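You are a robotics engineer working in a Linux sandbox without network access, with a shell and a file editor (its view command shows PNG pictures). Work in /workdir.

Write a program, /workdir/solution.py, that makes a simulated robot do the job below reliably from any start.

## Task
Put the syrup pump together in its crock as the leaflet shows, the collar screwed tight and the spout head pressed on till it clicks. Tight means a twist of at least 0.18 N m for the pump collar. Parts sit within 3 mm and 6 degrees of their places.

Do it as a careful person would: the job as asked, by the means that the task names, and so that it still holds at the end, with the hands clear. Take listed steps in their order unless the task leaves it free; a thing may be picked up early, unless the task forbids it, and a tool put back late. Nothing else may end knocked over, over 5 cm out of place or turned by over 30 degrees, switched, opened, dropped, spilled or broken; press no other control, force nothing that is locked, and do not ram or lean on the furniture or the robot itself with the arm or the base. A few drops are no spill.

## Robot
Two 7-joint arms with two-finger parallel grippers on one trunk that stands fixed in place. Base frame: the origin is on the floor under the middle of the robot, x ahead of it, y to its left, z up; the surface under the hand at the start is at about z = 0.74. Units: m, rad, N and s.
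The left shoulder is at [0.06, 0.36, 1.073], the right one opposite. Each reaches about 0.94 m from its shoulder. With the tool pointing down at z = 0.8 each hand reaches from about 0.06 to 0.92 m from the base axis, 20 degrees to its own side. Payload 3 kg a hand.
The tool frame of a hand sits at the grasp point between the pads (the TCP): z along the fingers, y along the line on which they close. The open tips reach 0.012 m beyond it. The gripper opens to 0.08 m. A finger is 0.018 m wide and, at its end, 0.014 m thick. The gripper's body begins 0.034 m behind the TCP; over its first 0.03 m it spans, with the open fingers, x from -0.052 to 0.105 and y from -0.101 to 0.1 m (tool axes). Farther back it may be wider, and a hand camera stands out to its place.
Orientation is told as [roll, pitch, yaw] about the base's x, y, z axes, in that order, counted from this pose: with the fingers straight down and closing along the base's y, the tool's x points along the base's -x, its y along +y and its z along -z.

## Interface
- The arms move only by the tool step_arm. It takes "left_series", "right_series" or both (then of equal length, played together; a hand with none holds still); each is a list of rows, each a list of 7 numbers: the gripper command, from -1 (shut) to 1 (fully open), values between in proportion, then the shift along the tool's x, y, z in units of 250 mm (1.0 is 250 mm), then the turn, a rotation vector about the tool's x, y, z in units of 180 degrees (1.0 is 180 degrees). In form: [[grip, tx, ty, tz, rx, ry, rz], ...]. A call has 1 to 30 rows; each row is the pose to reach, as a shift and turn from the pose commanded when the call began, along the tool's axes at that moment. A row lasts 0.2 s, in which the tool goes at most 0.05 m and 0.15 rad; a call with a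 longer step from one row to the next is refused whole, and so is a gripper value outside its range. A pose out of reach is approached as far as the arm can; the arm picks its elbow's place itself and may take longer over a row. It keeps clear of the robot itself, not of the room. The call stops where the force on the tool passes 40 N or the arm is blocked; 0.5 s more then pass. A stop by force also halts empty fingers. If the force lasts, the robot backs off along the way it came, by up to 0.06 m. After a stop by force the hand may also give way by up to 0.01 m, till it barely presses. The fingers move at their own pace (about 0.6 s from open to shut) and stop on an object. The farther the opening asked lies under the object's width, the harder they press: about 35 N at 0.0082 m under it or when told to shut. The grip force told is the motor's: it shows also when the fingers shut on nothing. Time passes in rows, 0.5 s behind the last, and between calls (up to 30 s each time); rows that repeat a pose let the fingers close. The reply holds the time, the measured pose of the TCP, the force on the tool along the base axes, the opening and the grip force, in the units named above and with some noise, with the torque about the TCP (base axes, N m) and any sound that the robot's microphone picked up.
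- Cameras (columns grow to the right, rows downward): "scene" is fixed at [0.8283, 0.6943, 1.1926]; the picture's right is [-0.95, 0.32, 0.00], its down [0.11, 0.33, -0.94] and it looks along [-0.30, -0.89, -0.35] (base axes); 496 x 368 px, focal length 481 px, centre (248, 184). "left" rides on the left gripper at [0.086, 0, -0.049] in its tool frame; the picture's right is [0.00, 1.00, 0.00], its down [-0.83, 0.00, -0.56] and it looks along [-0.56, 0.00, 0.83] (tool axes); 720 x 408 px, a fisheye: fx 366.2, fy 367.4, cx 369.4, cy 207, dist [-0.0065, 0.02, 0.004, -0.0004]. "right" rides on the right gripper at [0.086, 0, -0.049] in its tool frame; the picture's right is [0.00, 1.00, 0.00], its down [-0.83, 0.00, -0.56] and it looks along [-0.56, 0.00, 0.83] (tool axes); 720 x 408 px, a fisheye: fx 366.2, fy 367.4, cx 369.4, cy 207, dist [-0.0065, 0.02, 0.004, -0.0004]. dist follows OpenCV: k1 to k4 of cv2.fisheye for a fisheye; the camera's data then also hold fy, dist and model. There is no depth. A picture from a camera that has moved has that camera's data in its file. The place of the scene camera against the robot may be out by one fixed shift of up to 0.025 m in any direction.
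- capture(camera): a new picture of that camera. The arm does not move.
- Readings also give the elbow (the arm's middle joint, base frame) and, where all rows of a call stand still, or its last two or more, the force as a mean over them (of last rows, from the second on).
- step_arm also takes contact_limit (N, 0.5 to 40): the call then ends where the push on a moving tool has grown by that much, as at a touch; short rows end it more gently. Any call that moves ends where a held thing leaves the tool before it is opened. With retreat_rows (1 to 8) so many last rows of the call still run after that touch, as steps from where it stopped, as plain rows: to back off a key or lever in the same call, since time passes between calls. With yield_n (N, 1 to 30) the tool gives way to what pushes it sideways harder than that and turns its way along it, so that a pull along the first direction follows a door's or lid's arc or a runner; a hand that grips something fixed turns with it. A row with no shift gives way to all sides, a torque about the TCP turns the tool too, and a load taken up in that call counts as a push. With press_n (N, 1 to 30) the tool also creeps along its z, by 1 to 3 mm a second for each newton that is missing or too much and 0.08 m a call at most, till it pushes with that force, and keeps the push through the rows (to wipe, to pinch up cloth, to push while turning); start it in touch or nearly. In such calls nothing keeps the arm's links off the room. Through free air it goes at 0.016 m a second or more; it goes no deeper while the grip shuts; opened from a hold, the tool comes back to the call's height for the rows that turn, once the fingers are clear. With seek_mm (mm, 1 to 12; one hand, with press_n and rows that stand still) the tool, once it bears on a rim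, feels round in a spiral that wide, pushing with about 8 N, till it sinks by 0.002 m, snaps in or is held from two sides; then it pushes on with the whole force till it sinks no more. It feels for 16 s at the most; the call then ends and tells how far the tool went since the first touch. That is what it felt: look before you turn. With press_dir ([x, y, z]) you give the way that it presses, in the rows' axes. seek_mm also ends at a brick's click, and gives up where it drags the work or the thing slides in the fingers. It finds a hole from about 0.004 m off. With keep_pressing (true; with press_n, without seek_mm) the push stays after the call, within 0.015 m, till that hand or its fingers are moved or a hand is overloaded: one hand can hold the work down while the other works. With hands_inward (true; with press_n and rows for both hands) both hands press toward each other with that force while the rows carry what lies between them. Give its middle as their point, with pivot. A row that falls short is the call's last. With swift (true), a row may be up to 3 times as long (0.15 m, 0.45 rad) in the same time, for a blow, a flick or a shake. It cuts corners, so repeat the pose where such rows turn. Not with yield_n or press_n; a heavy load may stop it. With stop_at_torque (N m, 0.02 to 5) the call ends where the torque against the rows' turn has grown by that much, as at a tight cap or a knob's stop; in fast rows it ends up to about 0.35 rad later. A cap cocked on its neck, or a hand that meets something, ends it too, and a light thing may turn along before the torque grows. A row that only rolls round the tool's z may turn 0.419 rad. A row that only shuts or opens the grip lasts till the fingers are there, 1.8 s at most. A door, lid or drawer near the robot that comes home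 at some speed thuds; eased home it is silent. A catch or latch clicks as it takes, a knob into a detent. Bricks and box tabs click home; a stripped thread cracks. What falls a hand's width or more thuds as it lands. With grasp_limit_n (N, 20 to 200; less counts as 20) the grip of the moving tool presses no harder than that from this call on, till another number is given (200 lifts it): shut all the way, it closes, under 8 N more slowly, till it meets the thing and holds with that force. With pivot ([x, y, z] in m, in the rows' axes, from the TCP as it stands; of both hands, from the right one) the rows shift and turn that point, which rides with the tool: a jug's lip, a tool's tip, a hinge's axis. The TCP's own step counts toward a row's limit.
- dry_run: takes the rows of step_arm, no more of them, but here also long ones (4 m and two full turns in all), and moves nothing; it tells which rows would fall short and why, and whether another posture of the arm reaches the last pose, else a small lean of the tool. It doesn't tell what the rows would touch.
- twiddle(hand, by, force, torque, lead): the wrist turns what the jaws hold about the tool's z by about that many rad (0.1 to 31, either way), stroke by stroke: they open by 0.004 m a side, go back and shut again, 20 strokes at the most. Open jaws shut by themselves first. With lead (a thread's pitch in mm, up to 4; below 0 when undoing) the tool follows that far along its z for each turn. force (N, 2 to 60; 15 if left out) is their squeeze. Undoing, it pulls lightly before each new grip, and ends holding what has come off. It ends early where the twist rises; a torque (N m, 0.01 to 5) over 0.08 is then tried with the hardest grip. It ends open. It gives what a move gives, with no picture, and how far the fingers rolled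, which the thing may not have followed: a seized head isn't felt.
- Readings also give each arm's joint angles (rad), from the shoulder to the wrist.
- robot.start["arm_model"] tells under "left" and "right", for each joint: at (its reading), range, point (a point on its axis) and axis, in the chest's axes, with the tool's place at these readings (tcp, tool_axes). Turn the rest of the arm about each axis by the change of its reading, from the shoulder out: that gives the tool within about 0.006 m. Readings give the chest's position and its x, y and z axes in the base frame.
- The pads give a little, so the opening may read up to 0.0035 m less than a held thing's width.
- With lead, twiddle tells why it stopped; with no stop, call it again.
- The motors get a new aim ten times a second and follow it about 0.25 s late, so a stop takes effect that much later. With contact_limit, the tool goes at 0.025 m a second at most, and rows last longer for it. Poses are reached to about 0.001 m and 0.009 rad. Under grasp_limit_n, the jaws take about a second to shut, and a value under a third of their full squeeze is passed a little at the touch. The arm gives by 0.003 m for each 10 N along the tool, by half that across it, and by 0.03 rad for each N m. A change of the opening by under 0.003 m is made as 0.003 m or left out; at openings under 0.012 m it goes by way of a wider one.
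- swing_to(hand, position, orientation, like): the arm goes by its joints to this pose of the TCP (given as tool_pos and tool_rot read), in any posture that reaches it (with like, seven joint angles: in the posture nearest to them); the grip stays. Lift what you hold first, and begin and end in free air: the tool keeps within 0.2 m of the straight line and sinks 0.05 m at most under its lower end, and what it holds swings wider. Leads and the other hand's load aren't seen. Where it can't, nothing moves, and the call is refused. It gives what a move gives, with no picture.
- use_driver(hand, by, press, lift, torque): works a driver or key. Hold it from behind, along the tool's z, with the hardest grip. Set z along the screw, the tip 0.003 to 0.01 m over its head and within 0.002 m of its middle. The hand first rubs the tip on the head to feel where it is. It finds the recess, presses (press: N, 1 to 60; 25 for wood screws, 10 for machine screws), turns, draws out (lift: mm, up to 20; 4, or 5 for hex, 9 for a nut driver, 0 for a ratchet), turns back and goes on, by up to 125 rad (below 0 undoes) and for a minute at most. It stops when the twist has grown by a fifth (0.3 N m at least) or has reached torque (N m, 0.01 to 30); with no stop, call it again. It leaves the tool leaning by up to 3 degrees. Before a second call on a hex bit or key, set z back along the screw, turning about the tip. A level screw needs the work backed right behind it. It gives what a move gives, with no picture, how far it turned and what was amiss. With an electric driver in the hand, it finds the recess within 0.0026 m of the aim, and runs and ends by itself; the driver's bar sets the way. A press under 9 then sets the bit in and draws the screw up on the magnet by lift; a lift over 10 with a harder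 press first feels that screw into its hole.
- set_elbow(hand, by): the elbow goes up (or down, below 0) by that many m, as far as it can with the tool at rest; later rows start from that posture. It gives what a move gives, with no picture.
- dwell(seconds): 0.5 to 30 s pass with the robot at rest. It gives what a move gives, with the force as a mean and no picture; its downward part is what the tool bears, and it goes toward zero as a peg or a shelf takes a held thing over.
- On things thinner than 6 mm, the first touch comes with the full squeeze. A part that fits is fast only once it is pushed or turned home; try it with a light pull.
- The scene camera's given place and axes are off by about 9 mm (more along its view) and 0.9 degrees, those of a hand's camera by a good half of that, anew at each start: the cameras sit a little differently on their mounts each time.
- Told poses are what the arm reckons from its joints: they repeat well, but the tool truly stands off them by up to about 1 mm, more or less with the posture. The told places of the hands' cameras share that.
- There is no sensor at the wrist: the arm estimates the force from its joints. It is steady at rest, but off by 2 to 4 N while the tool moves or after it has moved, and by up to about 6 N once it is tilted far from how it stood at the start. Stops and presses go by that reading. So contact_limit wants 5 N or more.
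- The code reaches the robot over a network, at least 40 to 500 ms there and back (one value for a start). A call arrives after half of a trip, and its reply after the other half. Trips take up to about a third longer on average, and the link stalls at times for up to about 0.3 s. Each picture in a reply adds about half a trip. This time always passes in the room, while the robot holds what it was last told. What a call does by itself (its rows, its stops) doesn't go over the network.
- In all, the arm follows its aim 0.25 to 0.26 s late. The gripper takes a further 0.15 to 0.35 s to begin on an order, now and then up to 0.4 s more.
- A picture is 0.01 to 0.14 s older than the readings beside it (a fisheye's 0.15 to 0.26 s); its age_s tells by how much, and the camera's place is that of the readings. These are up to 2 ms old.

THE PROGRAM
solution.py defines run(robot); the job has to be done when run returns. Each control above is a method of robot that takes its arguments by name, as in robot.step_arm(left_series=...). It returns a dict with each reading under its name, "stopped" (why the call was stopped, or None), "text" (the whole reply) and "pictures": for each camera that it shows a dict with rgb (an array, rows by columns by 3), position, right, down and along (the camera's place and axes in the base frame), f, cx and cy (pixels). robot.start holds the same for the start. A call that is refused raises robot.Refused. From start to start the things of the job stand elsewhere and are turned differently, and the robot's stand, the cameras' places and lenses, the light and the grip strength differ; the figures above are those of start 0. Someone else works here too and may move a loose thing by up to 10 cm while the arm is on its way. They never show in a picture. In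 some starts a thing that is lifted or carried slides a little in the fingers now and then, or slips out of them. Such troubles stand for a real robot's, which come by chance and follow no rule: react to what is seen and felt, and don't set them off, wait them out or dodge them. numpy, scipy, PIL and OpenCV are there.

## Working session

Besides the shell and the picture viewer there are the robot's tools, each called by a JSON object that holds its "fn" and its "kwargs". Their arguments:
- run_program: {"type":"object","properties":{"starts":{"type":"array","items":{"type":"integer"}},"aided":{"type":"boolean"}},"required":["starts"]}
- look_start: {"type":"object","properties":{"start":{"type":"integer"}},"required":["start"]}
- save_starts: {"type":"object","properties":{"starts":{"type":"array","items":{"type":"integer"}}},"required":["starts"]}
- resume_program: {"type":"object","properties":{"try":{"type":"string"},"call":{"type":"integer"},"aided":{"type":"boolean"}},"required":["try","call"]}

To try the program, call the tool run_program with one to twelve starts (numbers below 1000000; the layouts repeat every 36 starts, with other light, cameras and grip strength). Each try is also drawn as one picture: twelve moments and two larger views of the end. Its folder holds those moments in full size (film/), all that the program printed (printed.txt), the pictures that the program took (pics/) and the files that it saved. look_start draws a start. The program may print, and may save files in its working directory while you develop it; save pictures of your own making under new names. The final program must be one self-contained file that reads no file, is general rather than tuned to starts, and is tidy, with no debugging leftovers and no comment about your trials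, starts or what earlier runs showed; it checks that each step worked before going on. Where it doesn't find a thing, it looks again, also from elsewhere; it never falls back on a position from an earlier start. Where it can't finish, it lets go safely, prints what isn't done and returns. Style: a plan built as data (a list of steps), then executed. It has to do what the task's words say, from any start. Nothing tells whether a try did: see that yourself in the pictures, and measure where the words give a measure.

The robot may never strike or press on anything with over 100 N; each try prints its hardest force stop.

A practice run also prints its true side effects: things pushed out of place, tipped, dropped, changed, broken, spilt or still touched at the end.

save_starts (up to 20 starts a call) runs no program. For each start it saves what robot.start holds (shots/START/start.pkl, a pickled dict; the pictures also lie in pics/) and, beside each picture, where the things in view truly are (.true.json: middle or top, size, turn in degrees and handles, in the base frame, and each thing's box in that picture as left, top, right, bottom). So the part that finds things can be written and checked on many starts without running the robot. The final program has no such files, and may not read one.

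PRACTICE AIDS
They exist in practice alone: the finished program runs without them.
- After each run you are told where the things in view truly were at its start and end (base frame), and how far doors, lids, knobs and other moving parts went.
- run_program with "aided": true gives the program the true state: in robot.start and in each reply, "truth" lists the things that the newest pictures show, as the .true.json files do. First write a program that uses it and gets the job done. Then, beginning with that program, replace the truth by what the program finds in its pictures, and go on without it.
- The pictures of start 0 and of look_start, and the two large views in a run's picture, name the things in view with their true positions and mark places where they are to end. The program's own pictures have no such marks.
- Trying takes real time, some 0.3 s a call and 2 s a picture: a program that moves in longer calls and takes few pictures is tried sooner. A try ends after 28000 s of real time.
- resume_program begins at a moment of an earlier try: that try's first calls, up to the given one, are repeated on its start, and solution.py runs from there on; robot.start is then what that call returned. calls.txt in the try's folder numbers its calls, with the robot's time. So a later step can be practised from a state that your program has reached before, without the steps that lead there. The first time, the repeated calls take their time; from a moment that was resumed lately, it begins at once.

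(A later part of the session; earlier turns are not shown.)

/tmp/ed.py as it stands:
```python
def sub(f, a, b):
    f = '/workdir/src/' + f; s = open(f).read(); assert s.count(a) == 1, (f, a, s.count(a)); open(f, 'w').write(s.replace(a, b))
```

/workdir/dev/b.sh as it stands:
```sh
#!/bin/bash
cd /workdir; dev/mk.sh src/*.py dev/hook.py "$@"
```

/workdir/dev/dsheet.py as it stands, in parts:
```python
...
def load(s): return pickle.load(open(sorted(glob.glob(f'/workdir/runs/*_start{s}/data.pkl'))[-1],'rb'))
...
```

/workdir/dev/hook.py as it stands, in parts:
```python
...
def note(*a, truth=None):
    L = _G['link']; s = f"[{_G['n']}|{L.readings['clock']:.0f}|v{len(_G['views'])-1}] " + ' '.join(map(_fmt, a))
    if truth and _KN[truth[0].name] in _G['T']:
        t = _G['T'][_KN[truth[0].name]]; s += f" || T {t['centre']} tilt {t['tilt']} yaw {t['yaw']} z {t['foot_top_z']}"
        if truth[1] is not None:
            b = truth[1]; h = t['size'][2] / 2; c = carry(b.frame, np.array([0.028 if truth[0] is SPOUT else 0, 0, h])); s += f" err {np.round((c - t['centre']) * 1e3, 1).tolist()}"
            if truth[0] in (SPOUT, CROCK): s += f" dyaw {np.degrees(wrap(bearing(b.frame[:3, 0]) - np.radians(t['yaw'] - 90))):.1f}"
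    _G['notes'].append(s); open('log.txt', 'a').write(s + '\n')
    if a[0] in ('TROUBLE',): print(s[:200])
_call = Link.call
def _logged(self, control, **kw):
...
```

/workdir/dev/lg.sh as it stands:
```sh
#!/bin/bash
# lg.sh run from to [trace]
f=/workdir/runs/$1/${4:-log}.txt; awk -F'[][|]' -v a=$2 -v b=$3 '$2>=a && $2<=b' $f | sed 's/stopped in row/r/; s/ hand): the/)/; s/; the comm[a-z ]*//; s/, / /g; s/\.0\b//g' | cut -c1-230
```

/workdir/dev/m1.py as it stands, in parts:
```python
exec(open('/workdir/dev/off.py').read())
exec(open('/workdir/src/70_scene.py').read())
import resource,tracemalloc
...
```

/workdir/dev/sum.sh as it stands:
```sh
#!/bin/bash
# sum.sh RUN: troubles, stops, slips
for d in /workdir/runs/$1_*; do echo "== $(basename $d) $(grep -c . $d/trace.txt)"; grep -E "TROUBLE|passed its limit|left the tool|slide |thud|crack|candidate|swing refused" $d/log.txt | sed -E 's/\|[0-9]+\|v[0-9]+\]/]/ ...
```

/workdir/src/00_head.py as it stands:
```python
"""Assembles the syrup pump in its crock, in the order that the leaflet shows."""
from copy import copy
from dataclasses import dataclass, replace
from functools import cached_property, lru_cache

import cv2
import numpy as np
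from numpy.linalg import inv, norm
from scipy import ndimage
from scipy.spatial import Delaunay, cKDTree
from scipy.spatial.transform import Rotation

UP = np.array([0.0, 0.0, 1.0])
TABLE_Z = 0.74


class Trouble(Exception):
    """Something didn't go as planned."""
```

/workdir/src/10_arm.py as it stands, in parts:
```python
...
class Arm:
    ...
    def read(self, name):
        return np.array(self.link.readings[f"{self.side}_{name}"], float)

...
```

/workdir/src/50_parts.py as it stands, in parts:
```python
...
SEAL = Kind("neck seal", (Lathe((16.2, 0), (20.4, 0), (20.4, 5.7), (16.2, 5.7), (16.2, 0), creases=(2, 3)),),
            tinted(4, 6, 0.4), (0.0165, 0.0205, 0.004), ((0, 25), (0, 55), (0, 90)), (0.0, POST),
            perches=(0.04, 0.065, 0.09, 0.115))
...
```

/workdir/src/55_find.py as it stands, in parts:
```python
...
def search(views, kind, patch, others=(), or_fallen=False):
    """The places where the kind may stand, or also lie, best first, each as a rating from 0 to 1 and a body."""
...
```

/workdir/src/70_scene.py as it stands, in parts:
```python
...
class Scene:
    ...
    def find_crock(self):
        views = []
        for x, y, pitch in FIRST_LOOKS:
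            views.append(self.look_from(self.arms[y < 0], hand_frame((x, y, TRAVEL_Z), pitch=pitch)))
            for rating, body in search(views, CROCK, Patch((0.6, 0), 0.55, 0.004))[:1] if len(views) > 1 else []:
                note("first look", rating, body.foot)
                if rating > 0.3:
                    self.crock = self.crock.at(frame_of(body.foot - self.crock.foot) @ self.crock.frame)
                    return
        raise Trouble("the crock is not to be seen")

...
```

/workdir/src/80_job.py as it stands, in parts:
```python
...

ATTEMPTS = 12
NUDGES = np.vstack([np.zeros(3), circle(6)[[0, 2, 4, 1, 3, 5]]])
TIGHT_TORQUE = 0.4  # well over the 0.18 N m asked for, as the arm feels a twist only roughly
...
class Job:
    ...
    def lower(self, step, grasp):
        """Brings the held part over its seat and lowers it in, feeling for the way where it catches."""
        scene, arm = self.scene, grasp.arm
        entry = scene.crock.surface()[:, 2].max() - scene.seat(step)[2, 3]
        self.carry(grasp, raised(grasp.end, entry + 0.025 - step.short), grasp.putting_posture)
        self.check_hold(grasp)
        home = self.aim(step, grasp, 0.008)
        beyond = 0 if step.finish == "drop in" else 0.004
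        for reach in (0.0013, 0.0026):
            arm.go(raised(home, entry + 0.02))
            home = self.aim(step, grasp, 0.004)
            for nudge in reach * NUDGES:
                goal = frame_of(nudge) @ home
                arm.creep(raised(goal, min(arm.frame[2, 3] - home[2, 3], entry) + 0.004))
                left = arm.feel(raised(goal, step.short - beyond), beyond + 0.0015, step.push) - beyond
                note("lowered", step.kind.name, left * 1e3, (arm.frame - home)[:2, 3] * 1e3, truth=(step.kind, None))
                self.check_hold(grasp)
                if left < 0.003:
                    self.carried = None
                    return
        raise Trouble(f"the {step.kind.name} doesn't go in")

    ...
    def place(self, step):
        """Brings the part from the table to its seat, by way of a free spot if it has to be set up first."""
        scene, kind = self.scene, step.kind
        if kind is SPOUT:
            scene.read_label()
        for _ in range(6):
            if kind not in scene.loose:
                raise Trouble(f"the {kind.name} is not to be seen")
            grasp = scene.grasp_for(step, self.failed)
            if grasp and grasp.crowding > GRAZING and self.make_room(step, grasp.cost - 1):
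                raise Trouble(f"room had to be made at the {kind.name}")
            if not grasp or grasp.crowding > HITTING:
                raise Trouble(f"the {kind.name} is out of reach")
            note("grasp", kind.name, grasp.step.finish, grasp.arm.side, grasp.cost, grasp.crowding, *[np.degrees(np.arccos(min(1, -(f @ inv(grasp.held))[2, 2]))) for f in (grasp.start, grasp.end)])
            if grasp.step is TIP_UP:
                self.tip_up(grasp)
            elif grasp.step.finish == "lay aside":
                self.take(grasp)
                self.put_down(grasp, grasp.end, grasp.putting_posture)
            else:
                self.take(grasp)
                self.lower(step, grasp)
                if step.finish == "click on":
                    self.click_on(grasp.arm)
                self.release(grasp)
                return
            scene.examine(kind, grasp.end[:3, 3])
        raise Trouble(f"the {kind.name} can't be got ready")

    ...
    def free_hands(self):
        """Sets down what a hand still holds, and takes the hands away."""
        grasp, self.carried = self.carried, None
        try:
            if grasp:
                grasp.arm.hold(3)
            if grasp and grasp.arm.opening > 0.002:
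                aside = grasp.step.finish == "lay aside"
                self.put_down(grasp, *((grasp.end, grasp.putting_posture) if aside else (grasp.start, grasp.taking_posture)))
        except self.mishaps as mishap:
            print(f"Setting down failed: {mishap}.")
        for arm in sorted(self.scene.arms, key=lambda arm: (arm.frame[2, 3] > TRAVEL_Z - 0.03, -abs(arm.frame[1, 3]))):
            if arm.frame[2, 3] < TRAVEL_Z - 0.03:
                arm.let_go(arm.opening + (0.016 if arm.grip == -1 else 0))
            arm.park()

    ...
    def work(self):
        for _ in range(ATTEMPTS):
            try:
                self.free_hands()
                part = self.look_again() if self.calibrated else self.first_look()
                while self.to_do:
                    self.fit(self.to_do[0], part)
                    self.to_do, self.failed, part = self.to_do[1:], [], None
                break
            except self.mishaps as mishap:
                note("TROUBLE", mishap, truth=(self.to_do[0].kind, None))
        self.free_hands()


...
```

```bash
cd /workdir; dev/sum.sh 075
```

```text
== 075_start108 489
[367]   stop step_arm None thud [.6005 -.1063 .9029] [0.4 -0.3 -1] .0325
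== 075_start109 488
[367]   stop step_arm None thud [.6017 -.0334 .9037] [-2.8 0.6 -0.5] .0324
== 075_start110 493
[557]   r 4 (right hand): F 64 N None [.6017 -.1061 .8957] [-2.5 -0.6 2.6] .0534
[557] tight stopped in row 4 (right hand): F 64 N ); the commanded pose is now the measured one [-0.1 0.2 -0] || T [.601 -.106 .879] tilt 0
== 075_start111 728
[173]   r 6 (left hand): the held thing left the tool; the commanded pose is now the measured one None [.5125 .1668 .8107] [-0.9 0 1.8] 0
[173] TROUBLE the left arm stopped: stopped in row 6 (left hand): the held thing left the tool; the commanded pose is now the measured one || T [.518 
[245] candidate neck seal .9427 [.517 .1647 .7428] 0 || T [.518 .165 .743] tilt 0
[245] candidate neck seal .122 [.9829 -.2876 .8328] 0 || T [.518 .165 .743] tilt 0
[312]   stop step_arm None thud [.6718 .0334 .8915] [-1.5 0.2 1.8] .0576
[349] TROUBLE the neck seal is not in its place || T [.669 .033 .756] tilt 180
[470] candidate neck seal .1246 [.4672 -.3619 .7604] 90 || T [.669 .033 .756] tilt 180
[489] TROUBLE the neck seal is not to be seen || T [.669 .033 .756] tilt 180
[560] candidate neck seal .1205 [.6251 -.3807 .7604] 90 || T [.669 .033 .756] tilt 180
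[632] candidate neck seal .1223 [.4673 -.3618 .7604] 90 || T [.669 .033 .756] tilt 180
[651] TROUBLE the neck seal is not to be seen || T [.669 .033 .756] tilt 180
[722] candidate neck seal .1341 [.6183 .3369 .7604] 90 || T [.669 .033 .756] tilt 180
[792] candidate neck seal .123 [.4707 -.3637 .7604] 90 || T [.669 .033 .756] tilt 180
[811] TROUBLE the neck seal is not to be seen || T [.669 .033 .756] tilt 180
[882] candidate neck seal .1364 [.9574 -.2677 .8578] 0 || T [.669 .033 .756] tilt 180
[955] TROUBLE the neck seal is not to be seen || T [.669 .033 .756] tilt 180
[1021] candidate neck seal .1357 [.9569 -.2671 .8578] 0 || T [.669 .033 .756] tilt 180
[1093] candidate neck seal .1326 [.4674 -.3617 .7604] 90 || T [.669 .033 .756] tilt 180
[1112] TROUBLE the neck seal is not to be seen || T [.669 .033 .756] tilt 180
[1183] candidate neck seal .1202 [.986 -.2907 .8328] 0 || T [.669 .033 .756] tilt 180
[1257] TROUBLE the neck seal is not to be seen || T [.669 .033 .756] tilt 180
== 075_start112 621
[134] slide [-2.5 -1.9 -15] || T [0.55 .001 0.82] tilt 0
[135] slide [-1.1 -2 -12.9] || T [.524 -.026 .819] tilt 0
[140] TROUBLE room had to be made at the neck seal || T [.489 .115 .759] tilt 0
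[212] candidate neck seal .9223 [.489 .1147 .7588] 0 || T [.489 .115 .759] tilt 0
[339]   r 1 (right hand): F 40 N None [.4245 -.1322 .7526] [-0.7 -2.2 -0.1] .0176
[593] TROUBLE the collar is not where it was || T [.364 .006 .752] tilt 0
[665] candidate collar .8682 [.3642 .0066 .7518] 0 || T [.364 .006 .752] tilt 0
[665] candidate collar .2693 [0.2 0.2 0.8] 90 || T [.364 .006 .752] tilt 0
[665] candidate collar .2395 [0.2 0 0.8] 90 || T [.364 .006 .752] tilt 0
[665] candidate collar .1824 [.9432 -.0384 .7518] 0 || T [.364 .006 .752] tilt 0
== 075_start113 663
[304]   r 7 (left hand): the held thing left the tool; the commanded pose is now the measured one None [.7578 .2292 .8752] [-2.1 -0.9 -1.4] .0345
[304] TROUBLE the left arm stopped: stopped in row 7 (left hand): the held thing left the tool; the commanded pose is now the measured one || T [.758 
[377] candidate barrel .802 [.7566 .2299 .796] 0 || T [.757 0.23 .796] tilt 0
[377] candidate barrel .1374 [.7884 -.1541 .7585] 85.7 || T [.757 0.23 .796] tilt 0
[432]   r 5 (left hand): the held thing left the tool; the commanded pose is now the measured one thud [.7571 .2305 .9962] [-1.2 -0.8 -0.9] 0
[432] TROUBLE the left arm stopped: stopped in row 5 (left hand): the held thing left the tool; the commanded pose is now the measured one || T [0.76 
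[505] candidate barrel .8072 [.7566 .2301 .796] 0 || T [.757 0.23 .796] tilt 0
[505] candidate barrel .142 [.7884 -.1539 .7585] 85.7 || T [.757 0.23 .796] tilt 0
[633]   stop step_arm None thud [.6026 -.0343 .9048] [0.5 1 0.7] .0324
```

```bash
cd /workdir; dev/lg.sh 075_start111 285 350 | cut -c1-200; dev/lg.sh 075_start111 292 315 trace | sed 's/step_arm//' | cut -c1-170; echo; dev/lg.sh 075_start110 550 566 trace| sed 's/step_arm//' | cut -c1-200
```

```text
[285|507|v55] holds neck seal 0.0176 || T [0.671 0.035 0.903] tilt 0 yaw -118 z [0.9 0.907]
[287|508|v56] held neck seal || T [0.671 0.035 0.903] tilt 0 yaw -118 z [0.9 0.907] err [-0 -0.1 4]
[287|508|v56] crock 0.6964 [-0.1 -0.2 0] || T [0.672 0.035 0.809] tilt 0 yaw -135 z [0.74 0.878] err [-0.7 0 -0] dyaw 0
[290|510|v57] held neck seal || T [0.671 0.034 0.897] tilt 0 yaw -118 z [0.894 0.9] err [0.4 0.6 3.5]
[290|510|v57] crock 0.6661 [0.1 -0.1 0] || T [0.672 0.035 0.809] tilt 0 yaw -135 z [0.74 0.878] err [-0.6 -0 -0] dyaw 0
[294|515|v57]   stop step_arm r 4 (left) force on the tool changed by as much as was askedNone [0.6719 0.0352 0.8934] [-1.4 1.4 0.5] 0.0176
[294|515|v57] lowered neck seal 3.217 [0.4 0.3] || T [0.672 0.035 0.88] tilt 0 yaw -118 z [0.877 0.883]
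[295|516|v57] holds neck seal 0.0176 || T [0.672 0.035 0.88] tilt 0 yaw -118 z [0.877 0.883]
[299|520|v57]   stop step_arm r 5 (left) force on the tool changed by as much as was askedNone [0.673 0.0348 0.8933] [-0.1 0.5 -0.4] 0.0176
[299|520|v57] lowered neck seal 3.103 [1.5 -0.1] || T [0.673 0.034 0.88] tilt 0 yaw -118 z [0.877 0.883]
[300|521|v57] holds neck seal 0.0176 || T [0.673 0.034 0.88] tilt 0 yaw -118 z [0.877 0.883]
[304|525|v57]   stop step_arm r 3 (left) force on the tool changed by as much as was askedNone [0.6706 0.0353 0.8938] [-1.2 1.3 1] 0.0176
[304|525|v57] lowered neck seal 3.638 [-0.9 0.4] || T [0.671 0.035 0.88] tilt 0 yaw -118 z [0.877 0.883]
[305|526|v57] holds neck seal 0.0176 || T [0.671 0.035 0.88] tilt 0 yaw -118 z [0.877 0.883]
[309|530|v57]   stop step_arm r 6 (left) force on the tool changed by as much as was askedNone [0.6718 0.0335 0.8904] [-1 0.9 1] 0.0176
[309|530|v57] lowered neck seal 0.3102 [0.3 -1.4] || T [0.672 0.033 0.878] tilt 11 yaw -120 z [0.87 0.885]
[310|532|v57] holds neck seal 0.0176 || T [0.672 0.033 0.878] tilt 10 yaw -120 z [0.87 0.885]
[312|534|v57]   stop step_arm None thud [0.6718 0.0334 0.8915] [-1.5 0.2 1.8] 0.0576
[319|545|v58] crock 0.6767 [0.2 0.2 0] || T [0.672 0.035 0.809] tilt 0 yaw -135 z [0.74 0.878] err [-0.4 0.2 -0] dyaw 0
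[349|592|v60] crock 0.6824 [-0.3 0 0] || T [0.672 0.035 0.809] tilt 0 yaw -135 z [0.74 0.878] err [-0.7 0.2 -0] dyaw 0
[349|592|v60] on seat neck seal 0.0005421 [21 -18.8 13.2] [18.6 88.4 -113.2] || T [0.669 0.033 0.756] tilt 180 yaw 93 z [0.753 0.759] err [21.9 -18.7 137.1]
[349|592|v60] TROUBLE the neck seal is not in its place || T [0.669 0.033 0.756] tilt 180 yaw 93 z [0.753 0.759]
[292|512.5]  1  l [0.6718 0.0341 0.8948] [-0.005 0.005 -1.831] [-2.4 0.7 1] 0.0176 16.9 Mz 0.04   T [0.672 0.034 0.882] 0 -118
[293|513.2]  1  l [0.6716 0.0351 0.8949] [-0.002 -0.003 -1.831] [-1.2 -0.2 1.1] 0.0176 17.2 Mz 0.03   T [0.672 0.035 0.881] 0 -118
[294|514.6]  5 contact_limit=6 l [0.6719 0.0352 0.8934] [0.005 -0.002 -1.834] [-1.4 1.4 0.5] 0.0176 17 Mz -0.03 r 4 (left) force on the tool changed   T [0.672 0.035 0.88
[295|515.8]  3  l [0.6719 0.0352 0.8934] [0.005 -0.002 -1.834] [-2 1.6 0.7] 0.0176 16.8 Mz -0.03   T [0.672 0.035 0.88] 0 -118
[296|516.6]  1  l [0.672 0.0351 0.8935] [-0.007 0.002 -1.834] [-0.1 -0.2 -3.6] 0.0176 16.4 Mz -0.04   T [0.672 0.035 0.88] 0 -118
[297|517.4]  1  l [0.6722 0.035 0.8936] [-0.003 0.005 -1.834] [-3.8 2.1 -6] 0.0176 17.1 Mz -0.03   T [0.672 0.035 0.88] 0 -118
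[298|518.1]  1  l [0.6735 0.0345 0.8943] [-0.002 0.005 -1.834] [-2.9 1.3 -3.3] 0.0176 16.7 Mz -0.08   T [0.673 0.034 0.881] 0 -118
[299|520]  5 contact_limit=6 l [0.673 0.0348 0.8933] [0.002 0.005 -1.834] [-0.1 0.5 -0.4] 0.0176 17.1 Mz 0.25 r 5 (left) force on the tool changed   T [0.673 0.034 0.88] 
[300|521.2]  3  l [0.673 0.0348 0.8933] [0.002 0.005 -1.834] [-0.1 0.5 0] 0.0176 16.6 Mz 0.24   T [0.673 0.034 0.88] 0 -118
[301|522]  1  l [0.6723 0.0354 0.8933] [0 -0.007 -1.834] [1.7 -2.5 -2.1] 0.0176 16.8 Mz 0.18   T [0.672 0.035 0.88] 0 -118
[302|522.7]  1  l [0.67 0.0373 0.8965] [-0.005 0.009 -1.834] [-0.6 2.4 1.2] 0.0176 16.9 Mz -0.03   T [0.67 0.037 0.883] 1 -118
[303|523.5]  1  l [0.6701 0.035 0.8943] [-0.004 0 -1.826] [-1.6 1.8 0.8] 0.0176 16.7 Mz -0.06   T [0.67 0.035 0.881] 0 -118
[304|524.8]  5 contact_limit=6 l [0.6706 0.0353 0.8938] [-0.002 0 -1.833] [-1.2 1.3 1] 0.0176 16.5 Mz 0.08 r 3 (left) force on the tool changed   T [0.671 0.035 0.88] 0 -
[305|525.9]  3  l [0.6706 0.0353 0.8938] [-0.002 0 -1.833] [-1.3 1.4 1.1] 0.0176 16.6 Mz 0.11   T [0.671 0.035 0.88] 0 -118
[306|526.7]  1  l [0.6706 0.0353 0.8938] [-0.003 0 -1.833] [-1.9 3.9 -0.5] 0.0176 16.5 Mz 0.09   T [0.671 0.035 0.88] 0 -118
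[307|527.5]  1  l [0.671 0.0338 0.8941] [-0.007 0.005 -1.834] [-3 4.6 -1.9] 0.0176 17.1 Mz -0.01   T [0.671 0.034 0.881] 0 -118
[308|528.2]  1  l [0.6711 0.0314 0.8964] [0.005 0 -1.834] [-0.2 0.7 1.7] 0.0176 16.6 Mz -0.08   T [0.671 0.031 0.883] 0 -118
[309|530.3]  6 contact_limit=6 l [0.6718 0.0335 0.8904] [0.002 -0.003 -1.834] [-1 0.9 1] 0.0176 16.9 Mz 0.12 r 6 (left) force on the tool changed   T [0.672 0.033 0.878] 
[310|531.5]  3  l [0.6718 0.0334 0.8905] [-0.002 0.005 -1.834] [-1 1.7 1.3] 0.0176 16.7 Mz 0.15   T [0.672 0.033 0.878] 10 -120
[311|532.2]  1  l [0.6718 0.0335 0.8915] [-0.002 0.005 -1.834] [-1.5 0.3 1.8] 0.0176 17.5 Mz 0.11   T [0.672 0.033 0.879] 10 -120
[312|533.8]  3  l [0.6718 0.0334 0.8915] [-0.002 0.005 -1.834] [-1.5 0.2 1.8] 0.0576 0 Mz 0.11  thud T [0.669 0.033 0.756] 180 93
[313|535]  3  l [0.6718 0.0336 0.9066] [-0.002 0.005 -1.834] [-1.6 0.9 0.8] 0.0576 0.1 Mz 0.13   T [0.669 0.033 0.756] 180 93
[314|536.5]  5  l [0.6712 0.0334 0.9516] [-0.002 0.005 -1.834] [-0.2 0.3 1.9] 0.0576 0 Mz -0.09   T [0.669 0.033 0.756] 180 93
[315|538.2]  5  l [0.6715 0.0342 1.1003] [-0.002 0.003 -1.834] [0.3 1.2 -0.2] 0.0576 0.1 Mz -0.13   T [0.669 0.033 0.756] 180 93

[550|1169.1]  1  r [0.6016 -0.1056 0.8993] [-0.001 -0.005 0.936] [0.1 0.6 -0.8] 0.0765 0 Mz -0.02   T [0.601 -0.106 0.881] 0 -163
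[551|1170]  1  r [0.6011 -0.1071 0.8983] [0.003 0.007 0.935] [0.4 0.7 0.3] 0.0765 0 Mz 0.06   T [0.601 -0.106 0.881] 0 -163
[552|1188.8] twiddle 0  r [0.6016 -0.1059 0.8968] [0.007 0 0.032] [0.1 0 -0.5] 0.0682 0.1 Mz -0.02   T [0.601 -0.106 0.88] 0 26
[553|1191.3]  8  r [0.6019 -0.1061 0.8975] [0.004 0.004 0.935] [1.5 0.8 -0.8] 0.0762 0 Mz 0.06   T [0.601 -0.106 0.88] 0 26
[554|1206.7] twiddle 0  r [0.6014 -0.1067 0.8966] [0.003 0 1.002] [-0.4 0.4 0.2] 0.0687 0.1 Mz -0.04 the twist at the wrist rose to the torque asked for  T [0.601 -0.106 0.879] 0 -23
[555|1208.5]  4 grasp_limit_n=200 r [0.6014 -0.1067 0.8966] [0.003 0 1.002] [-0.4 0.3 0.2] 0.0536 37.1 Mz -0.06   T [0.601 -0.106 0.879] 0 -23
[556|1210.8]  8 press_n=28 r [0.6015 -0.1061 0.8959] [0 -0.005 1] [-11.7 -5.4 28.2] 0.0534 36.5 Mz -0.1   T [0.601 -0.106 0.879] 0 -23
[557|1212.3]  30 press_n=28 stop_at_torque=0.4 r [0.6017 -0.1061 0.8957] [-0.002 -0.01 0.967] [-2.5 -0.6 2.6] 0.0534 36.2 Mz -0.05 r 4 (right) force on the tool passed   T [0.601 -0.106 0.879] 0 -24
[558|1213.3]  1  r [0.6017 -0.1061 0.8958] [-0.002 -0.01 0.967] [-3 -0.1 1] 0.0534 37 Mz -0.07   T [0.601 -0.106 0.879] 0 -24
[559|1215]  3  r [0.6031 -0.1064 0.8965] [-0.002 -0.01 0.967] [0.2 0.2 -0.3] 0.0763 0.1 Mz -0.05   T [0.601 -0.106 0.879] 0 -24
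[560|1216]  1  r [0.6014 -0.1061 0.8966] [0.003 0.002 0.941] [1.2 0.2 -0.2] 0.0763 0 Mz -0.13   T [0.601 -0.106 0.879] 0 -24
[561|1216.9]  1  r [0.6024 -0.1063 0.8974] [-0.004 -0.002 0.932] [0.4 -0.3 0.3] 0.0763 0 Mz -0.05   T [0.601 -0.106 0.879] 0 -24
[562|1217.9]  1  r [0.6011 -0.1057 0.8974] [0.007 0.002 0.944] [1.1 -0.4 -0.9] 0.0763 0 Mz -0.07   T [0.601 -0.106 0.879] 0 -24
[563|1230.6] twiddle 0  r [0.6019 -0.1064 0.8976] [0.005 0.002 0.943] [1 0.7 -1] 0.0675 0 Mz 0.02 the twist at the wrist rose to the torque asked for  T [0.601 -0.106 0.879] 0 -25
[564|1232.5]  4 grasp_limit_n=200 r [0.6019 -0.1065 0.8976] [0.005 0.002 0.943] [1.1 0.7 -0.9] 0.0534 36.9 Mz 0   T [0.601 -0.106 0.879] 0 -25
[565|1234.9]  8 press_n=28 r [0.6022 -0.1059 0.8963] [0.002 -0.005 0.941] [-9.7 -4.3 27.6] 0.0534 36.3 Mz -0.14   T [0.601 -0.106 0.879] 0 -25
[566|1239.5]  30 press_n=28 stop_at_torque=0.4 r [0.6024 -0.1058 0.8959] [0.002 -0.007 0.752] [-4.2 0.5 1.7] 0.0534 36.5 Mz -0.02 r 11 (right) torque grew by the amoun  T [0.601 -0.106 0.879] 0 -35
```

```bash
cd /workdir; python3 - <<'P'
import glob,re
for f in sorted(glob.glob('runs/0[4-7]*/log.txt')):
    L=open(f).read().split('\n'); prev=None
    for i,l in enumerate(L):
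        m=re.search(r'in hand (\S+) \[(.*?)\] \[(.*?)\] (\S+) \[(.*?)\]',l)
        if m:
            d=eval(m[2]); r=eval(m[3]); far=eval(m[5])
            use=far if float(m[4])>max(.35,float(m[1])+.1) else d
            if max(map(abs,use))>1.3 or max(map(abs,r))>2.5: print(f[5:-8],l[:6],use,r,re.sub(r' yaw.*\] err',' err',L[i+1].split('] ',1)[1])[5:])
        m=re.search(r'held neck seal.*tilt (\d+).*err \[(.*?)\]',l)
        if m and (max(map(abs,eval(m[2])))>1.7 or 2<int(m[1])<178): print(f[5:-8],l[:6],'SEAL',m[1],m[2])
P
grep -h "left the tool" runs/0[4-7]*/log.txt | grep -c TROUBLE; grep -l "left the tool" runs/0[4-7]*/log.txt | tr '\n' ' ' | sed 's/runs.//g; s/.log.txt//g'
```

```text
040_start0 [180|2 SEAL 3 0.8, 0.9, -0.2
040_start1 [185|3 SEAL 2 -1.9, 2.1, 0.4
040_start1 [188|3 SEAL 3 -1.3, 2.2, 0.4
040_start3 [185|2 SEAL 4 -1.6, 0.8, -0.2
040_start3 [188|2 SEAL 4 -1.3, -0.3, -0.6
040_start9 [570|8 (-0.2, 0.1, -3.9) (-0.1, 0.0, -0.0) spring || T [0.605, -0.104, 0.933] tilt 0 err [-0.9, -1.4, -1.4]
041_start13 [184|2 SEAL 4 0.0, -1.3, -0.5
041_start13 [187|3 SEAL 3 -0.1, -1.0, -0.4
041_start2 [186|2 SEAL 4 0.6, 0.1, -0.8
041_start2 [189|2 SEAL 4 0.8, 0.4, -0.9
041_start22 [633|1 SEAL 2 -2.9, -0.8, -1.7
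041_start22 [636|1 SEAL 2 -3.4, -0.3, -1.2
041_start6 [251|4 SEAL 4 2.2, -0.7, 0.1
041_start6 [254|4 SEAL 4 2.4, -0.0, -0.3
041_start8 [181|3 SEAL 4 -0.7, 2.3, -0.9
041_start8 [184|3 SEAL 4 -0.8, 1.9, -0.7
055_start15 [190|2 SEAL 0 -2.3, 0.3, -0.1
055_start15 [193|2 SEAL 0 -2.0, 0.2, -0.5
063_start28 [359|6 (0.3, 0.0, -2.3) (-0.0, 0.1, -0.0) spring || T [0.673, 0.035, 0.935] tilt 0 err [-2.0, -0.2, -2.2]
064_start10 [301|5 SEAL 177 1.9, 1.2, -0.1
064_start10 [304|5 SEAL 176 2.0, 1.5, 0.6
064_start35 [262|4 (-0.3, -0.7, -3.1) (0.2, 0.0, 0.0) barrel || T [0.672, -0.107, 0.96] tilt 0 err [-0.0, -0.1, 0.0]
064_start35 [411|7 (0.2, 0.1, -9.6) (0.1, 0.0, -0.0) plunger || T [0.671, -0.106, 0.94] tilt 0 err [0.2, -0.1, 0.7]
065_start15 [373|6 (-0.0, 0.1, -2.2) (0.1, 0.1, -0.0) spring || T [0.599, -0.034, 0.935] tilt 0 err [1.0, -0.4, -1.5]
065_start4 [342|6 SEAL 180 -0.7, 2.1, -0.5
065_start4 [345|6 SEAL 180 -0.7, 2.3, 0.3
074_start16 [228|4 SEAL 1 0.8, -0.1, 2.8
074_start16 [231|4 SEAL 0 1.5, -0.3, 3.0
074_start31 [341|6 SEAL 0 -0.8, 2.3, -0.4
074_start31 [344|6 SEAL 0 -0.8, 2.3, -0.4
075_start111 [287|5 SEAL 0 -0.0, -0.1, 4.0
075_start111 [290|5 SEAL 0 0.4, 0.6, 3.5
8
040_start1 040_start9 041_start13 041_start2 041_start22 041_start6 041_start8 042_start11 047_start11 047_start13 047_start6 055_start13 055_start17 055_start6 055_start8 062_start13 062_start16 062_start17 062_start19 062_start6 062_start8 063_start20 063_start23 063_start26 063_start28 063_start31 063_start33 064_start10 064_start19 064_start22 064_start28 064_start32 064_start35 065_start0 065_start10 065_start11 065_start15 065_start32 065_start4 075_start111 075_start113 
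```

```bash
cd /workdir; python3 - <<'P'
exec(open('dev/ed.py').read())
sub('80_job.py','''        beyond = 0 if step.finish == "drop in" else 0.004
''','''        beyond = 0 if step.finish == "drop in" else 0.004
        near = 0.007 if step.kind is SEAL else 0.003  # the seal can't catch, but it may have slid down between the fingers
''')
sub('80_job.py','''                if left < 0.003:
''','''                if left < near:
''')
sub('00_head.py','''    """Something didn't go as planned."""
''','''    """Something didn't go as planned."""


class Lost(Trouble):
    """A thing is not to be seen."""
''')
sub('80_job.py','''raise Trouble(f"the {kind.name} is not to be seen")''','''raise Lost(f"the {kind.name} is not to be seen")''')
sub('70_scene.py','''raise Trouble("the crock is not to be seen")''','''raise Lost("the crock is not to be seen")''')
sub('80_job.py','''ATTEMPTS = 12
''','''PATIENCE = 16  # how many mishaps it takes to give up; a search in vain counts as four
''')
sub('80_job.py','''        for _ in range(ATTEMPTS):
            try:''','''        patience = PATIENCE
        while self.to_do and patience > 0:
            try:''')
sub('80_job.py','''                break
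            except self.mishaps as mishap:
                note("TROUBLE", mishap, truth=(self.to_do[0].kind, None))
''','''            except self.mishaps as mishap:
                note("TROUBLE", mishap, truth=(self.to_do[0].kind, None))
                print(f"Mishap at the {self.to_do[0].kind.name}: {str(mishap).split(';')[0]}.")
                patience -= 4 if isinstance(mishap, Lost) else 1
''')
s=open('dev/hook.py').read(); s=s.replace("    if a[0] in ('TROUBLE',): print(s[:200])\n",""); open('dev/hook.py','w').write(s)
P
dev/b.sh
```

```text
(no output)
```

{"fn": "run_program", "kwargs": {"starts": [111,114,115,116,117,120], "aided": true}}

```text
start 111: the program ran to its end; ended at 1266 s after 673 calls; force stops 0; side effects: none; picture: runs/076_start111/film.png
truly, at the start (base frame, m): neck seal middle [0.616, 0.169, 0.759], turned -154.0 degrees; pump barrel middle [0.683, 0.315, 0.796], turned 83.0 degrees; valve ball middle [0.868, 0.289, 0.748], turned -52.0 degrees; pump spring middle [0.715, 0.128, 0.765], turned 67.0 degrees; pump plunger middle [0.657, -0.103, 0.779], turned 36.0 degrees; portion ring middle [0.505, 0.093, 0.747], turned 72.0 degrees; pump collar middle [0.532, -0.05, 0.752], turned 50.0 degrees; spout head middle [0.424, -0.004, 0.755], turned -109.0 degrees; syrup crock middle [0.672, 0.035, 0.809], turned -135.0 degrees; valve rest middle [0.645, 0.183, 0.75], turned -154.0 degrees; syrup pump leaflet middle [0.818, -0.229, 0.873], turned -123.0 degrees
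truly, at the end (base frame, m): pump plunger middle [0.672, 0.036, 0.89], turned 44.0 degrees; portion ring middle [0.672, 0.036, 0.899], turned 29.0 degrees; pump collar middle [0.672, 0.036, 0.879], turned 171.0 degrees; spout head middle [0.652, 0.055, 0.933], turned -133.0 degrees
The pump is put together, the collar is tight and the spout head has clicked.
cpu 55 calls 673 views 98

start 114: the program ran to its end; ended at 1318 s after 695 calls; force stops 1, the hardest at 40 N; side effects: none; picture: runs/076_start114/film.png
truly, at the start (base frame, m): neck seal middle [0.536, 0.135, 0.759], turned -127.0 degrees; pump barrel middle [0.739, -0.029, 0.796], turned 139.0 degrees; valve ball middle [0.608, 0.213, 0.748], turned 8.0 degrees; pump spring middle [0.409, -0.109, 0.765], turned -159.0 degrees; pump plunger middle [0.65, 0.137, 0.779], turned -170.0 degrees; portion ring middle [0.608, -0.183, 0.747], turned 168.0 degrees; pump collar middle [0.468, 0.048, 0.752], turned 167.0 degrees; spout head middle [0.457, -0.062, 0.755], turned 61.0 degrees; syrup crock middle [0.601, -0.035, 0.809], turned -135.0 degrees; syrup pump leaflet middle [0.875, -0.19, 0.873], turned -135.0 degrees; valve rest middle [0.555, 0.161, 0.75], turned -127.0 degrees; orange granola card middle [0.837, 0.457, 0.771], turned -135.0 degrees; teal muesli card middle [0.868, 0.426, 0.771], turned -135.0 degrees; drying block middle [0.76, 0.095, 0.765], turned -135.0 degrees; card holder middle [0.852, 0.442, 0.751], turned -135.0 degrees
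truly, at the end (base frame, m): pump plunger middle [0.6, -0.033, 0.89], turned -48.0 degrees; portion ring middle [0.6, -0.033, 0.899], turned -152.0 degrees; pump collar middle [0.6, -0.033, 0.879], turned 60.0 degrees; spout head middle [0.581, -0.013, 0.932], turned -137.0 degrees
The pump is put together, the collar is tight and the spout head has clicked.
cpu 55 calls 695 views 98

start 115: the program ran to its end; ended at 1306 s after 675 calls; force stops 0; side effects: none; picture: runs/076_start115/film.png
truly, at the start (base frame, m): neck seal middle [0.525, 0.157, 0.759], turned -70.0 degrees; pump barrel middle [0.784, 0.258, 0.796], turned -47.0 degrees; valve ball middle [0.438, 0.193, 0.748], turned 121.0 degrees; pump spring middle [0.469, 0.317, 0.765], turned -8.0 degrees; pump plunger middle [0.7, 0.165, 0.779], turned -158.0 degrees; portion ring middle [0.461, 0.04, 0.747], turned -17.0 degrees; pump collar middle [0.693, -0.165, 0.752], turned 83.0 degrees; spout head middle [0.551, -0.103, 0.755], turned 128.0 degrees; drying block middle [0.62, 0.255, 0.765], turned -90.0 degrees; valve rest middle [0.514, 0.187, 0.75], turned -70.0 degrees; syrup crock middle [0.6, 0.05, 0.809], turned -90.0 degrees; teal muesli card middle [0.462, 0.565, 0.771], turned -90.0 degrees; hopper seal middle [0.558, 0.566, 0.747], turned -90.0 degrees; orange granola card middle [0.418, 0.565, 0.771], turned -90.0 degrees; card holder middle [0.44, 0.565, 0.751], turned -90.0 degrees; hopper lid middle [0.676, 0.608, 0.754], turned -90.0 degrees
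truly, at the end (base frame, m): pump plunger middle [0.601, 0.05, 0.89], turned 10.0 degrees; portion ring middle [0.6, 0.05, 0.899], turned -165.0 degrees; pump collar middle [0.6, 0.05, 0.879], turned -139.0 degrees; spout head middle [0.573, 0.051, 0.932], turned -91.0 degrees; hopper seal middle [0.558, 0.566, 0.747], turned -90.0 degrees
The pump is put together, the collar is tight and the spout head has clicked.
cpu 51 calls 675 views 98

start 116: the program ran to its end; ended at 1425 s after 676 calls; force stops 0; side effects: none; picture: runs/076_start116/film.png
truly, at the start (base frame, m): neck seal middle [0.683, 0.162, 0.759], turned -122.0 degrees; pump barrel middle [0.929, 0.201, 0.796], turned -104.0 degrees; valve ball middle [0.75, 0.281, 0.748], turned 26.0 degrees; pump spring middle [0.719, -0.04, 0.765], turned 40.0 degrees; pump plunger middle [0.566, 0.095, 0.779], turned -173.0 degrees; portion ring middle [0.558, -0.068, 0.747], turned 152.0 degrees; pump collar middle [0.461, -0.081, 0.752], turned 124.0 degrees; spout head middle [0.486, 0.017, 0.755], turned 47.0 degrees; syrup crock middle [0.636, 0.0, 0.809], turned -135.0 degrees; valve rest middle [0.7, 0.189, 0.75], turned -122.0 degrees; syrup pump leaflet middle [0.827, -0.166, 0.873], turned -132.0 degrees; drying block middle [0.795, 0.131, 0.765], turned -135.0 degrees
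truly, at the end (base frame, m): pump plunger middle [0.639, 0.001, 0.89], turned -132.0 degrees; portion ring middle [0.639, 0.001, 0.899], turned 159.0 degrees; pump collar middle [0.639, 0.001, 0.879], turned 171.0 degrees; spout head middle [0.621, 0.022, 0.932], turned -138.0 degrees
The pump is put together, the collar is tight and the spout head has clicked.
cpu 64 calls 676 views 98

start 117: the program ran to its end; ended at 1472 s after 668 calls; force stops 0; side effects: none; picture: runs/076_start117/film.png
truly, at the start (base frame, m): neck seal middle [0.596, 0.1, 0.759], turned -150.0 degrees; pump barrel middle [0.502, 0.065, 0.796], turned 113.0 degrees; valve ball middle [0.733, -0.094, 0.748], turned 72.0 degrees; pump spring middle [0.666, 0.254, 0.765], turned -77.0 degrees; pump plunger middle [0.655, 0.004, 0.779], turned 120.0 degrees; portion ring middle [0.652, -0.221, 0.747], turned 156.0 degrees; pump collar middle [0.378, -0.248, 0.752], turned 48.0 degrees; spout head middle [0.526, -0.208, 0.755], turned 45.0 degrees; syrup crock middle [0.601, -0.106, 0.809], turned -135.0 degrees; valve rest middle [0.624, 0.116, 0.75], turned -150.0 degrees; syrup pump leaflet middle [0.791, -0.362, 0.873], turned -131.0 degrees; drying block middle [0.76, 0.025, 0.765], turned -135.0 degrees
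truly, at the end (base frame, m): pump plunger middle [0.601, -0.105, 0.89], turned -118.0 degrees; portion ring middle [0.601, -0.105, 0.899], turned 179.0 degrees; pump collar middle [0.601, -0.105, 0.879], turned -23.0 degrees; spout head middle [0.581, -0.085, 0.932], turned -134.0 degrees
The pump is put together, the collar is tight and the spout head has clicked.
cpu 57 calls 668 views 98

start 120: the program ran to its end; ended at 1023 s after 619 calls; force stops 0; side effects: sy seal on the floor; picture: runs/076_start120/film.png
truly, at the start (base frame, m): neck seal middle [0.728, 0.192, 0.759], turned -137.0 degrees; pump barrel middle [0.873, 0.232, 0.796], turned -58.0 degrees; valve ball middle [0.504, 0.158, 0.748], turned 0.0 degrees; pump spring middle [0.599, 0.229, 0.765], turned 91.0 degrees; pump plunger middle [0.593, 0.095, 0.779], turned 145.0 degrees; portion ring middle [0.539, 0.108, 0.747], turned 120.0 degrees; pump collar middle [0.528, -0.1, 0.752], turned 102.0 degrees; spout head middle [0.578, -0.154, 0.755], turned 135.0 degrees; syrup pump leaflet middle [0.741, -0.224, 0.873], turned -140.0 degrees; syrup crock middle [0.636, 0.0, 0.809], turned -135.0 degrees; valve rest middle [0.752, 0.214, 0.75], turned -137.0 degrees
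truly, at the end (base frame, m): neck seal middle [-0.179, -0.957, 0.003], turned -118.0 degrees; pump barrel middle [0.873, 0.232, 0.796], turned -58.0 degrees; valve ball middle [0.504, 0.158, 0.748], turned 0.0 degrees; pump spring middle [0.599, 0.229, 0.765], turned 91.0 degrees; pump plunger middle [0.593, 0.095, 0.779], turned 145.0 degrees; portion ring middle [0.539, 0.108, 0.747], turned 120.0 degrees; pump collar middle [0.528, -0.1, 0.752], turned 102.0 degrees; spout head middle [0.578, -0.154, 0.755], turned 135.0 degrees
Mishap at the neck seal: the neck seal is not to be seen.
Mishap at the neck seal: the neck seal is not to be seen.
Mishap at the neck seal: the neck seal is not to be seen.
Mishap at the neck seal: the neck seal is not to be seen.
Not done: neck seal, barrel, ball, spring, plunger, collar, portion ring, spout head.
cpu 134 calls 619 views 136
```

```bash
cd /workdir; dev/sum.sh 076
```

```text
== 076_start111 477
[366]   stop step_arm None thud [.6727 .0363 .9031] [-1.5 0.9 0.8] .0324
== 076_start114 499
[545]   stop twiddle F 40 N ); the commanded pose is n None [.6003 -.0359 .902] [-2.7 -3.2 -1.2] .0524
[545] twiddle 0 F 40 N ); the commanded pose is now the measured one [.6003 -.0359 .902] || T [.601 -.036 .884] tilt 0
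== 076_start115 479
[372]   stop step_arm None thud [.6004 .0514 .9017] [0.2 0.5 0.8] .0316
== 076_start116 480
[363]   stop step_arm None thud [.638 -.0009 .9042] [0.3 -0.4 0.9] .032
== 076_start117 472
== 076_start120 347
[155] TROUBLE the neck seal is not to be seen || T [0.37 -0.5 1.118] tilt 77
[219]   stop swing_to None thud thud [.637 -.0017 1.1] [-0.7 0 -0.2] 0
[227] candidate neck seal .264 [1.056 -.2077 .7512] 25 || T [-.179 -.957 .003] tilt 180
[298] TROUBLE the neck seal is not to be seen || T [-.179 -.957 .003] tilt 180
[365] candidate neck seal .1353 [.6501 .366 .7604] 90 || T [-.179 -.957 .003] tilt 180
[436] candidate neck seal .1371 [.4359 -.3991 .7604] 90 || T [-.179 -.957 .003] tilt 180
[455] TROUBLE the neck seal is not to be seen || T [-.179 -.957 .003] tilt 180
[527] candidate neck seal .1488 [.6024 .3191 .7604] 90 || T [-.179 -.957 .003] tilt 180
[527] candidate neck seal .1251 [.6647 .3809 .7604] 90 || T [-.179 -.957 .003] tilt 180
[618] TROUBLE the neck seal is not to be seen || T [-.179 -.957 .003] tilt 180
```

```bash
cd /workdir; grep -n "grasp tip" runs/076_start120/log.txt | cut -c1-100; dev/lg.sh 076_start120 112 140 | cut -c1-190; dev/lg.sh 076_start120 126 142 trace | sed 's/step_arm//' | cut -c1-170; ls runs/076_start120 runs/076_start120/pics | head -30
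```

```text
[114|156|v25] calibrated left 0.8059 [0.6362 -0.0003 0.74]
[114|156|v25] crock 0.8001 [0.3 -0.1 0] || T [0.636 0 0.809] tilt 0 yaw -135 z [0.74 0.878] err [0.5 -0.4 -0] dyaw -135
[114|156|v25] found neck seal 0.8937 [0.7288 0.1922 0.756] || T [0.728 0.192 0.759] tilt 0 yaw -137 z [0.756 0.762] err [0.8 0.2 0]
[114|156|v25] found barrel 0.8074 [0.8732 0.2322 0.74] || T [0.873 0.232 0.796] tilt 0 yaw -58 z [0.74 0.852] err [0.2 0.2 0]
[114|156|v25] found ball 0.9215 [0.5044 0.1573 0.74] || T [0.504 0.158 0.748] tilt 0 yaw 0 z [0.74 0.756] err [0.4 -0.7 0]
[114|156|v25] found spring 0.5317 [0.5994 0.2282 0.74] || T [0.599 0.229 0.765] tilt 0 yaw 91 z [0.74 0.79] err [0.4 -0.8 0]
[114|156|v25] found plunger 0.8344 [0.5929 0.0947 0.74] || T [0.593 0.095 0.779] tilt 0 yaw 145 z [0.74 0.819] err [-0.1 -0.3 0.5]
[114|156|v25] found collar 0.9005 [0.5282 -0.101 0.74] || T [0.528 -0.1 0.752] tilt 0 yaw 102 z [0.74 0.764] err [0.2 -1 0]
[114|156|v25] found portion ring 0.8298 [0.539 0.1082 0.74] || T [0.539 0.108 0.747] tilt 0 yaw 120 z [0.74 0.755] err [0 0.2 0.5]
[114|156|v25] found spout head 0.754 [0.5584 -0.1744 0.74] || T [0.578 -0.154 0.755] tilt 0 yaw 135 z [0.74 0.771] err [0.3 -0.8 0.5] dyaw -0.4
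[114|156|v25] stand block 0.4048 [0.8342 0.1695 0.74] -134.8
[114|156|v25] stand rest 0.2894 [0.7284 0.1932 0.74] -137.7
[114|156|v25] STEP neck seal False
[114|156|v25] grasp neck seal tip up right 9.373 0.2067 25.21 25.21
[121|187|v26] confirm neck seal 0.9574 [0.7281 0.1914 0.756] || T [0.728 0.192 0.759] tilt 0 yaw -137 z [0.756 0.762] err [0.1 -0.6 0]
[124|195|v27] confirm neck seal 0.9501 [0.7277 0.1909 0.756] || T [0.728 0.192 0.759] tilt 0 yaw -137 z [0.756 0.762] err [-0.3 -1.1 0]
[132|204|v27] stroke [-0.8 -0.7 3.5] [-0.4 0.5 1.7] || T [0.728 0.192 0.761] tilt 8 yaw -137 z [0.755 0.768]
[133|206|v27] MOVED neck seal [0.728 0.192 0.761] [0.71 0.18 0.768] 102
[133|206|v27] stroke [0.2 -1 -0.1] [0.8 -0.4 -1.8] || T [0.71 0.18 0.768] tilt 102 yaw -7 z [0.744 0.791]
[126|196.3]  1  r [0.6995 0.1747 0.8024] [-0.01 0.443 -2.627] [-0.8 0.4 -0.4] 0 31.4 Mz 0.1   T [0.728 0.192 0.759] 0 -137
[127|197.1]  1  r [0.6995 0.1747 0.8025] [-0.004 0.436 -2.623] [0 -0.7 -1] 0 30.9 Mz 0.05   T [0.728 0.192 0.759] 0 -137
[128|200.4]  14 contact_limit=6 r [0.7061 0.1781 0.7763] [0.002 0.44 -2.616] [-1.2 0.5 2.2] 0 31 Mz 0.11   T [0.728 0.192 0.759] 0 -137
[129|201.2]  1  r [0.7061 0.1781 0.7764] [0.002 0.44 -2.616] [-1.3 0.4 2.3] 0 31.2 Mz 0.11   T [0.728 0.192 0.759] 0 -137
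[130|201.9]  1  r [0.705 0.1784 0.7765] [0.002 0.44 -2.616] [-0.3 0.2 1.3] 0 30.7 Mz 0.01   T [0.728 0.192 0.759] 0 -137
[131|202.9]  1  r [0.7062 0.1781 0.7765] [0.002 0.44 -2.616] [-1 -0.5 0.8] 0 30.6 Mz 0.08   T [0.728 0.192 0.759] 0 -137
[132|204.4]  5  r [0.7053 0.1787 0.7721] [0.002 0.441 -2.616] [-0.8 -0.7 3.5] 0 31 Mz 0.11   T [0.728 0.192 0.761] 8 -137
[133|206.2]  6  r [0.7005 0.1743 0.7654] [-0.007 0.44 -2.62] [0.2 -1 -0.1] 0 30.8 Mz 0.17   T [0.71 0.18 0.768] 102 -7
[134|209.5]  14  r [0.6991 0.1753 0.8072] [0.001 0.44 -2.617] [-0.5 -0.4 -0.6] 0 31.2 Mz 0   T [0.708 0.18 0.809] 102 -8
[135|211.9]  9  r [0.6996 0.175 1.0995] [0.001 0.438 -2.617] [-0.2 1.1 -1] 0 31.6 Mz 0.12   T [0.708 0.18 1.102] 102 -9
[136|216.1] swing_to 0  r [0.3796 -0.5003 1.1199] [-0.002 0 -0.003] [0.2 -0.8 0.9] 0 31.3 Mz 0.14   T [0.369 -0.5 1.118] 77 35
[137|219.7] swing_to 0  l [0.7285 0.192 1.1005] [-0.003 -0.003 1.454] [1.8 0.3 1.2] 0.0799 0 Mz -0.04   T [0.369 -0.5 1.118] 77 35
[138|224.6]  22  l [0.728 0.1916 0.889] [0.003 0.002 1.452] [0.7 1 1.2] 0.0799 0.1 Mz 0.06   T [0.369 -0.5 1.118] 77 35
[141|227.8]  7  l [0.7278 0.1921 1.0999] [0.003 0.002 1.452] [1 1 0.5] 0.0799 0.1 Mz -0.08   T [0.37 -0.5 1.118] 77 35
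[142|230.5] swing_to 0  l [0.7286 0.192 1.1003] [-0.002 0.002 0.003] [1.5 0.2 0.6] 0.0799 0.1 Mz 0   T [0.37 -0.5 1.118] 77 35
runs/076_start120:
calls.txt
film
film.png
log.txt
pics
printed.txt
solution.py
state_114.pkl
state_161.pkl
state_298.pkl
state_299.pkl
state_455.pkl
state_461.pkl
state_618.pkl
trace.txt
views.pkl

runs/076_start120/pics:
000_left.json
000_left.png
000_right.json
000_right.png
000_scene.json
000_scene.png
006_left.json
006_left.png
011_right.json
011_right.png
016_right.json
```

```bash
cd /workdir; ls runs/076_start120/pics | grep png | awk -F_ '$1>=120 && $1<=235' | tr '\n' ' '; python3 - <<'P'
import pickle,cv2,numpy as np
D=pickle.load(open('/workdir/runs/076_start120/views.pkl','rb'))
V=D['views']
print([(i,v['n'],v['hand'][0],round(v['w'],3)) for i,v in enumerate(V) if 120<v['n']<230])
sel=[27]+[i for i,v in enumerate(V) if 133<v['n']<230 and v['hand']=='right'][:1]
ims=[cv2.imdecode(V[i]['pic']['rgb'],1)[:,:,::-1] for i in sel]
cv2.imwrite('/workdir/pics/cling.png',np.vstack(ims))
P
```

```text
125_left.png 132_left.png 138_left.png 147_right.png 151_right.png 169_left.png 175_left.png 181_left.png 187_left.png 197_left.png 201_right.png 205_right.png 210_right.png 214_right.png 218_right.png 222_right.png 227_right.png 232_left.png [(26, 121, 'r', 0.0), (27, 124, 'r', 0.0), (28, 140, 'l', 0.08), (29, 145, 'l', 0.08), (30, 150, 'l', 0.08), (31, 155, 'l', 0.08), (32, 164, 'l', 0.08), (33, 168, 'r', 0.0), (34, 172, 'r', 0.0), (35, 176, 'r', 0.0), (36, 180, 'r', 0.0), (37, 184, 'r', 0.0), (38, 188, 'r', 0.0), (39, 192, 'r', 0.0), (40, 197, 'l', 0.08), (41, 201, 'l', 0.08), (42, 205, 'l', 0.08), (43, 209, 'l', 0.08), (44, 213, 'l', 0.08), (45, 217, 'l', 0.08), (46, 222, 'r', 0.0), (47, 227, 'r', 0.0)]
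```

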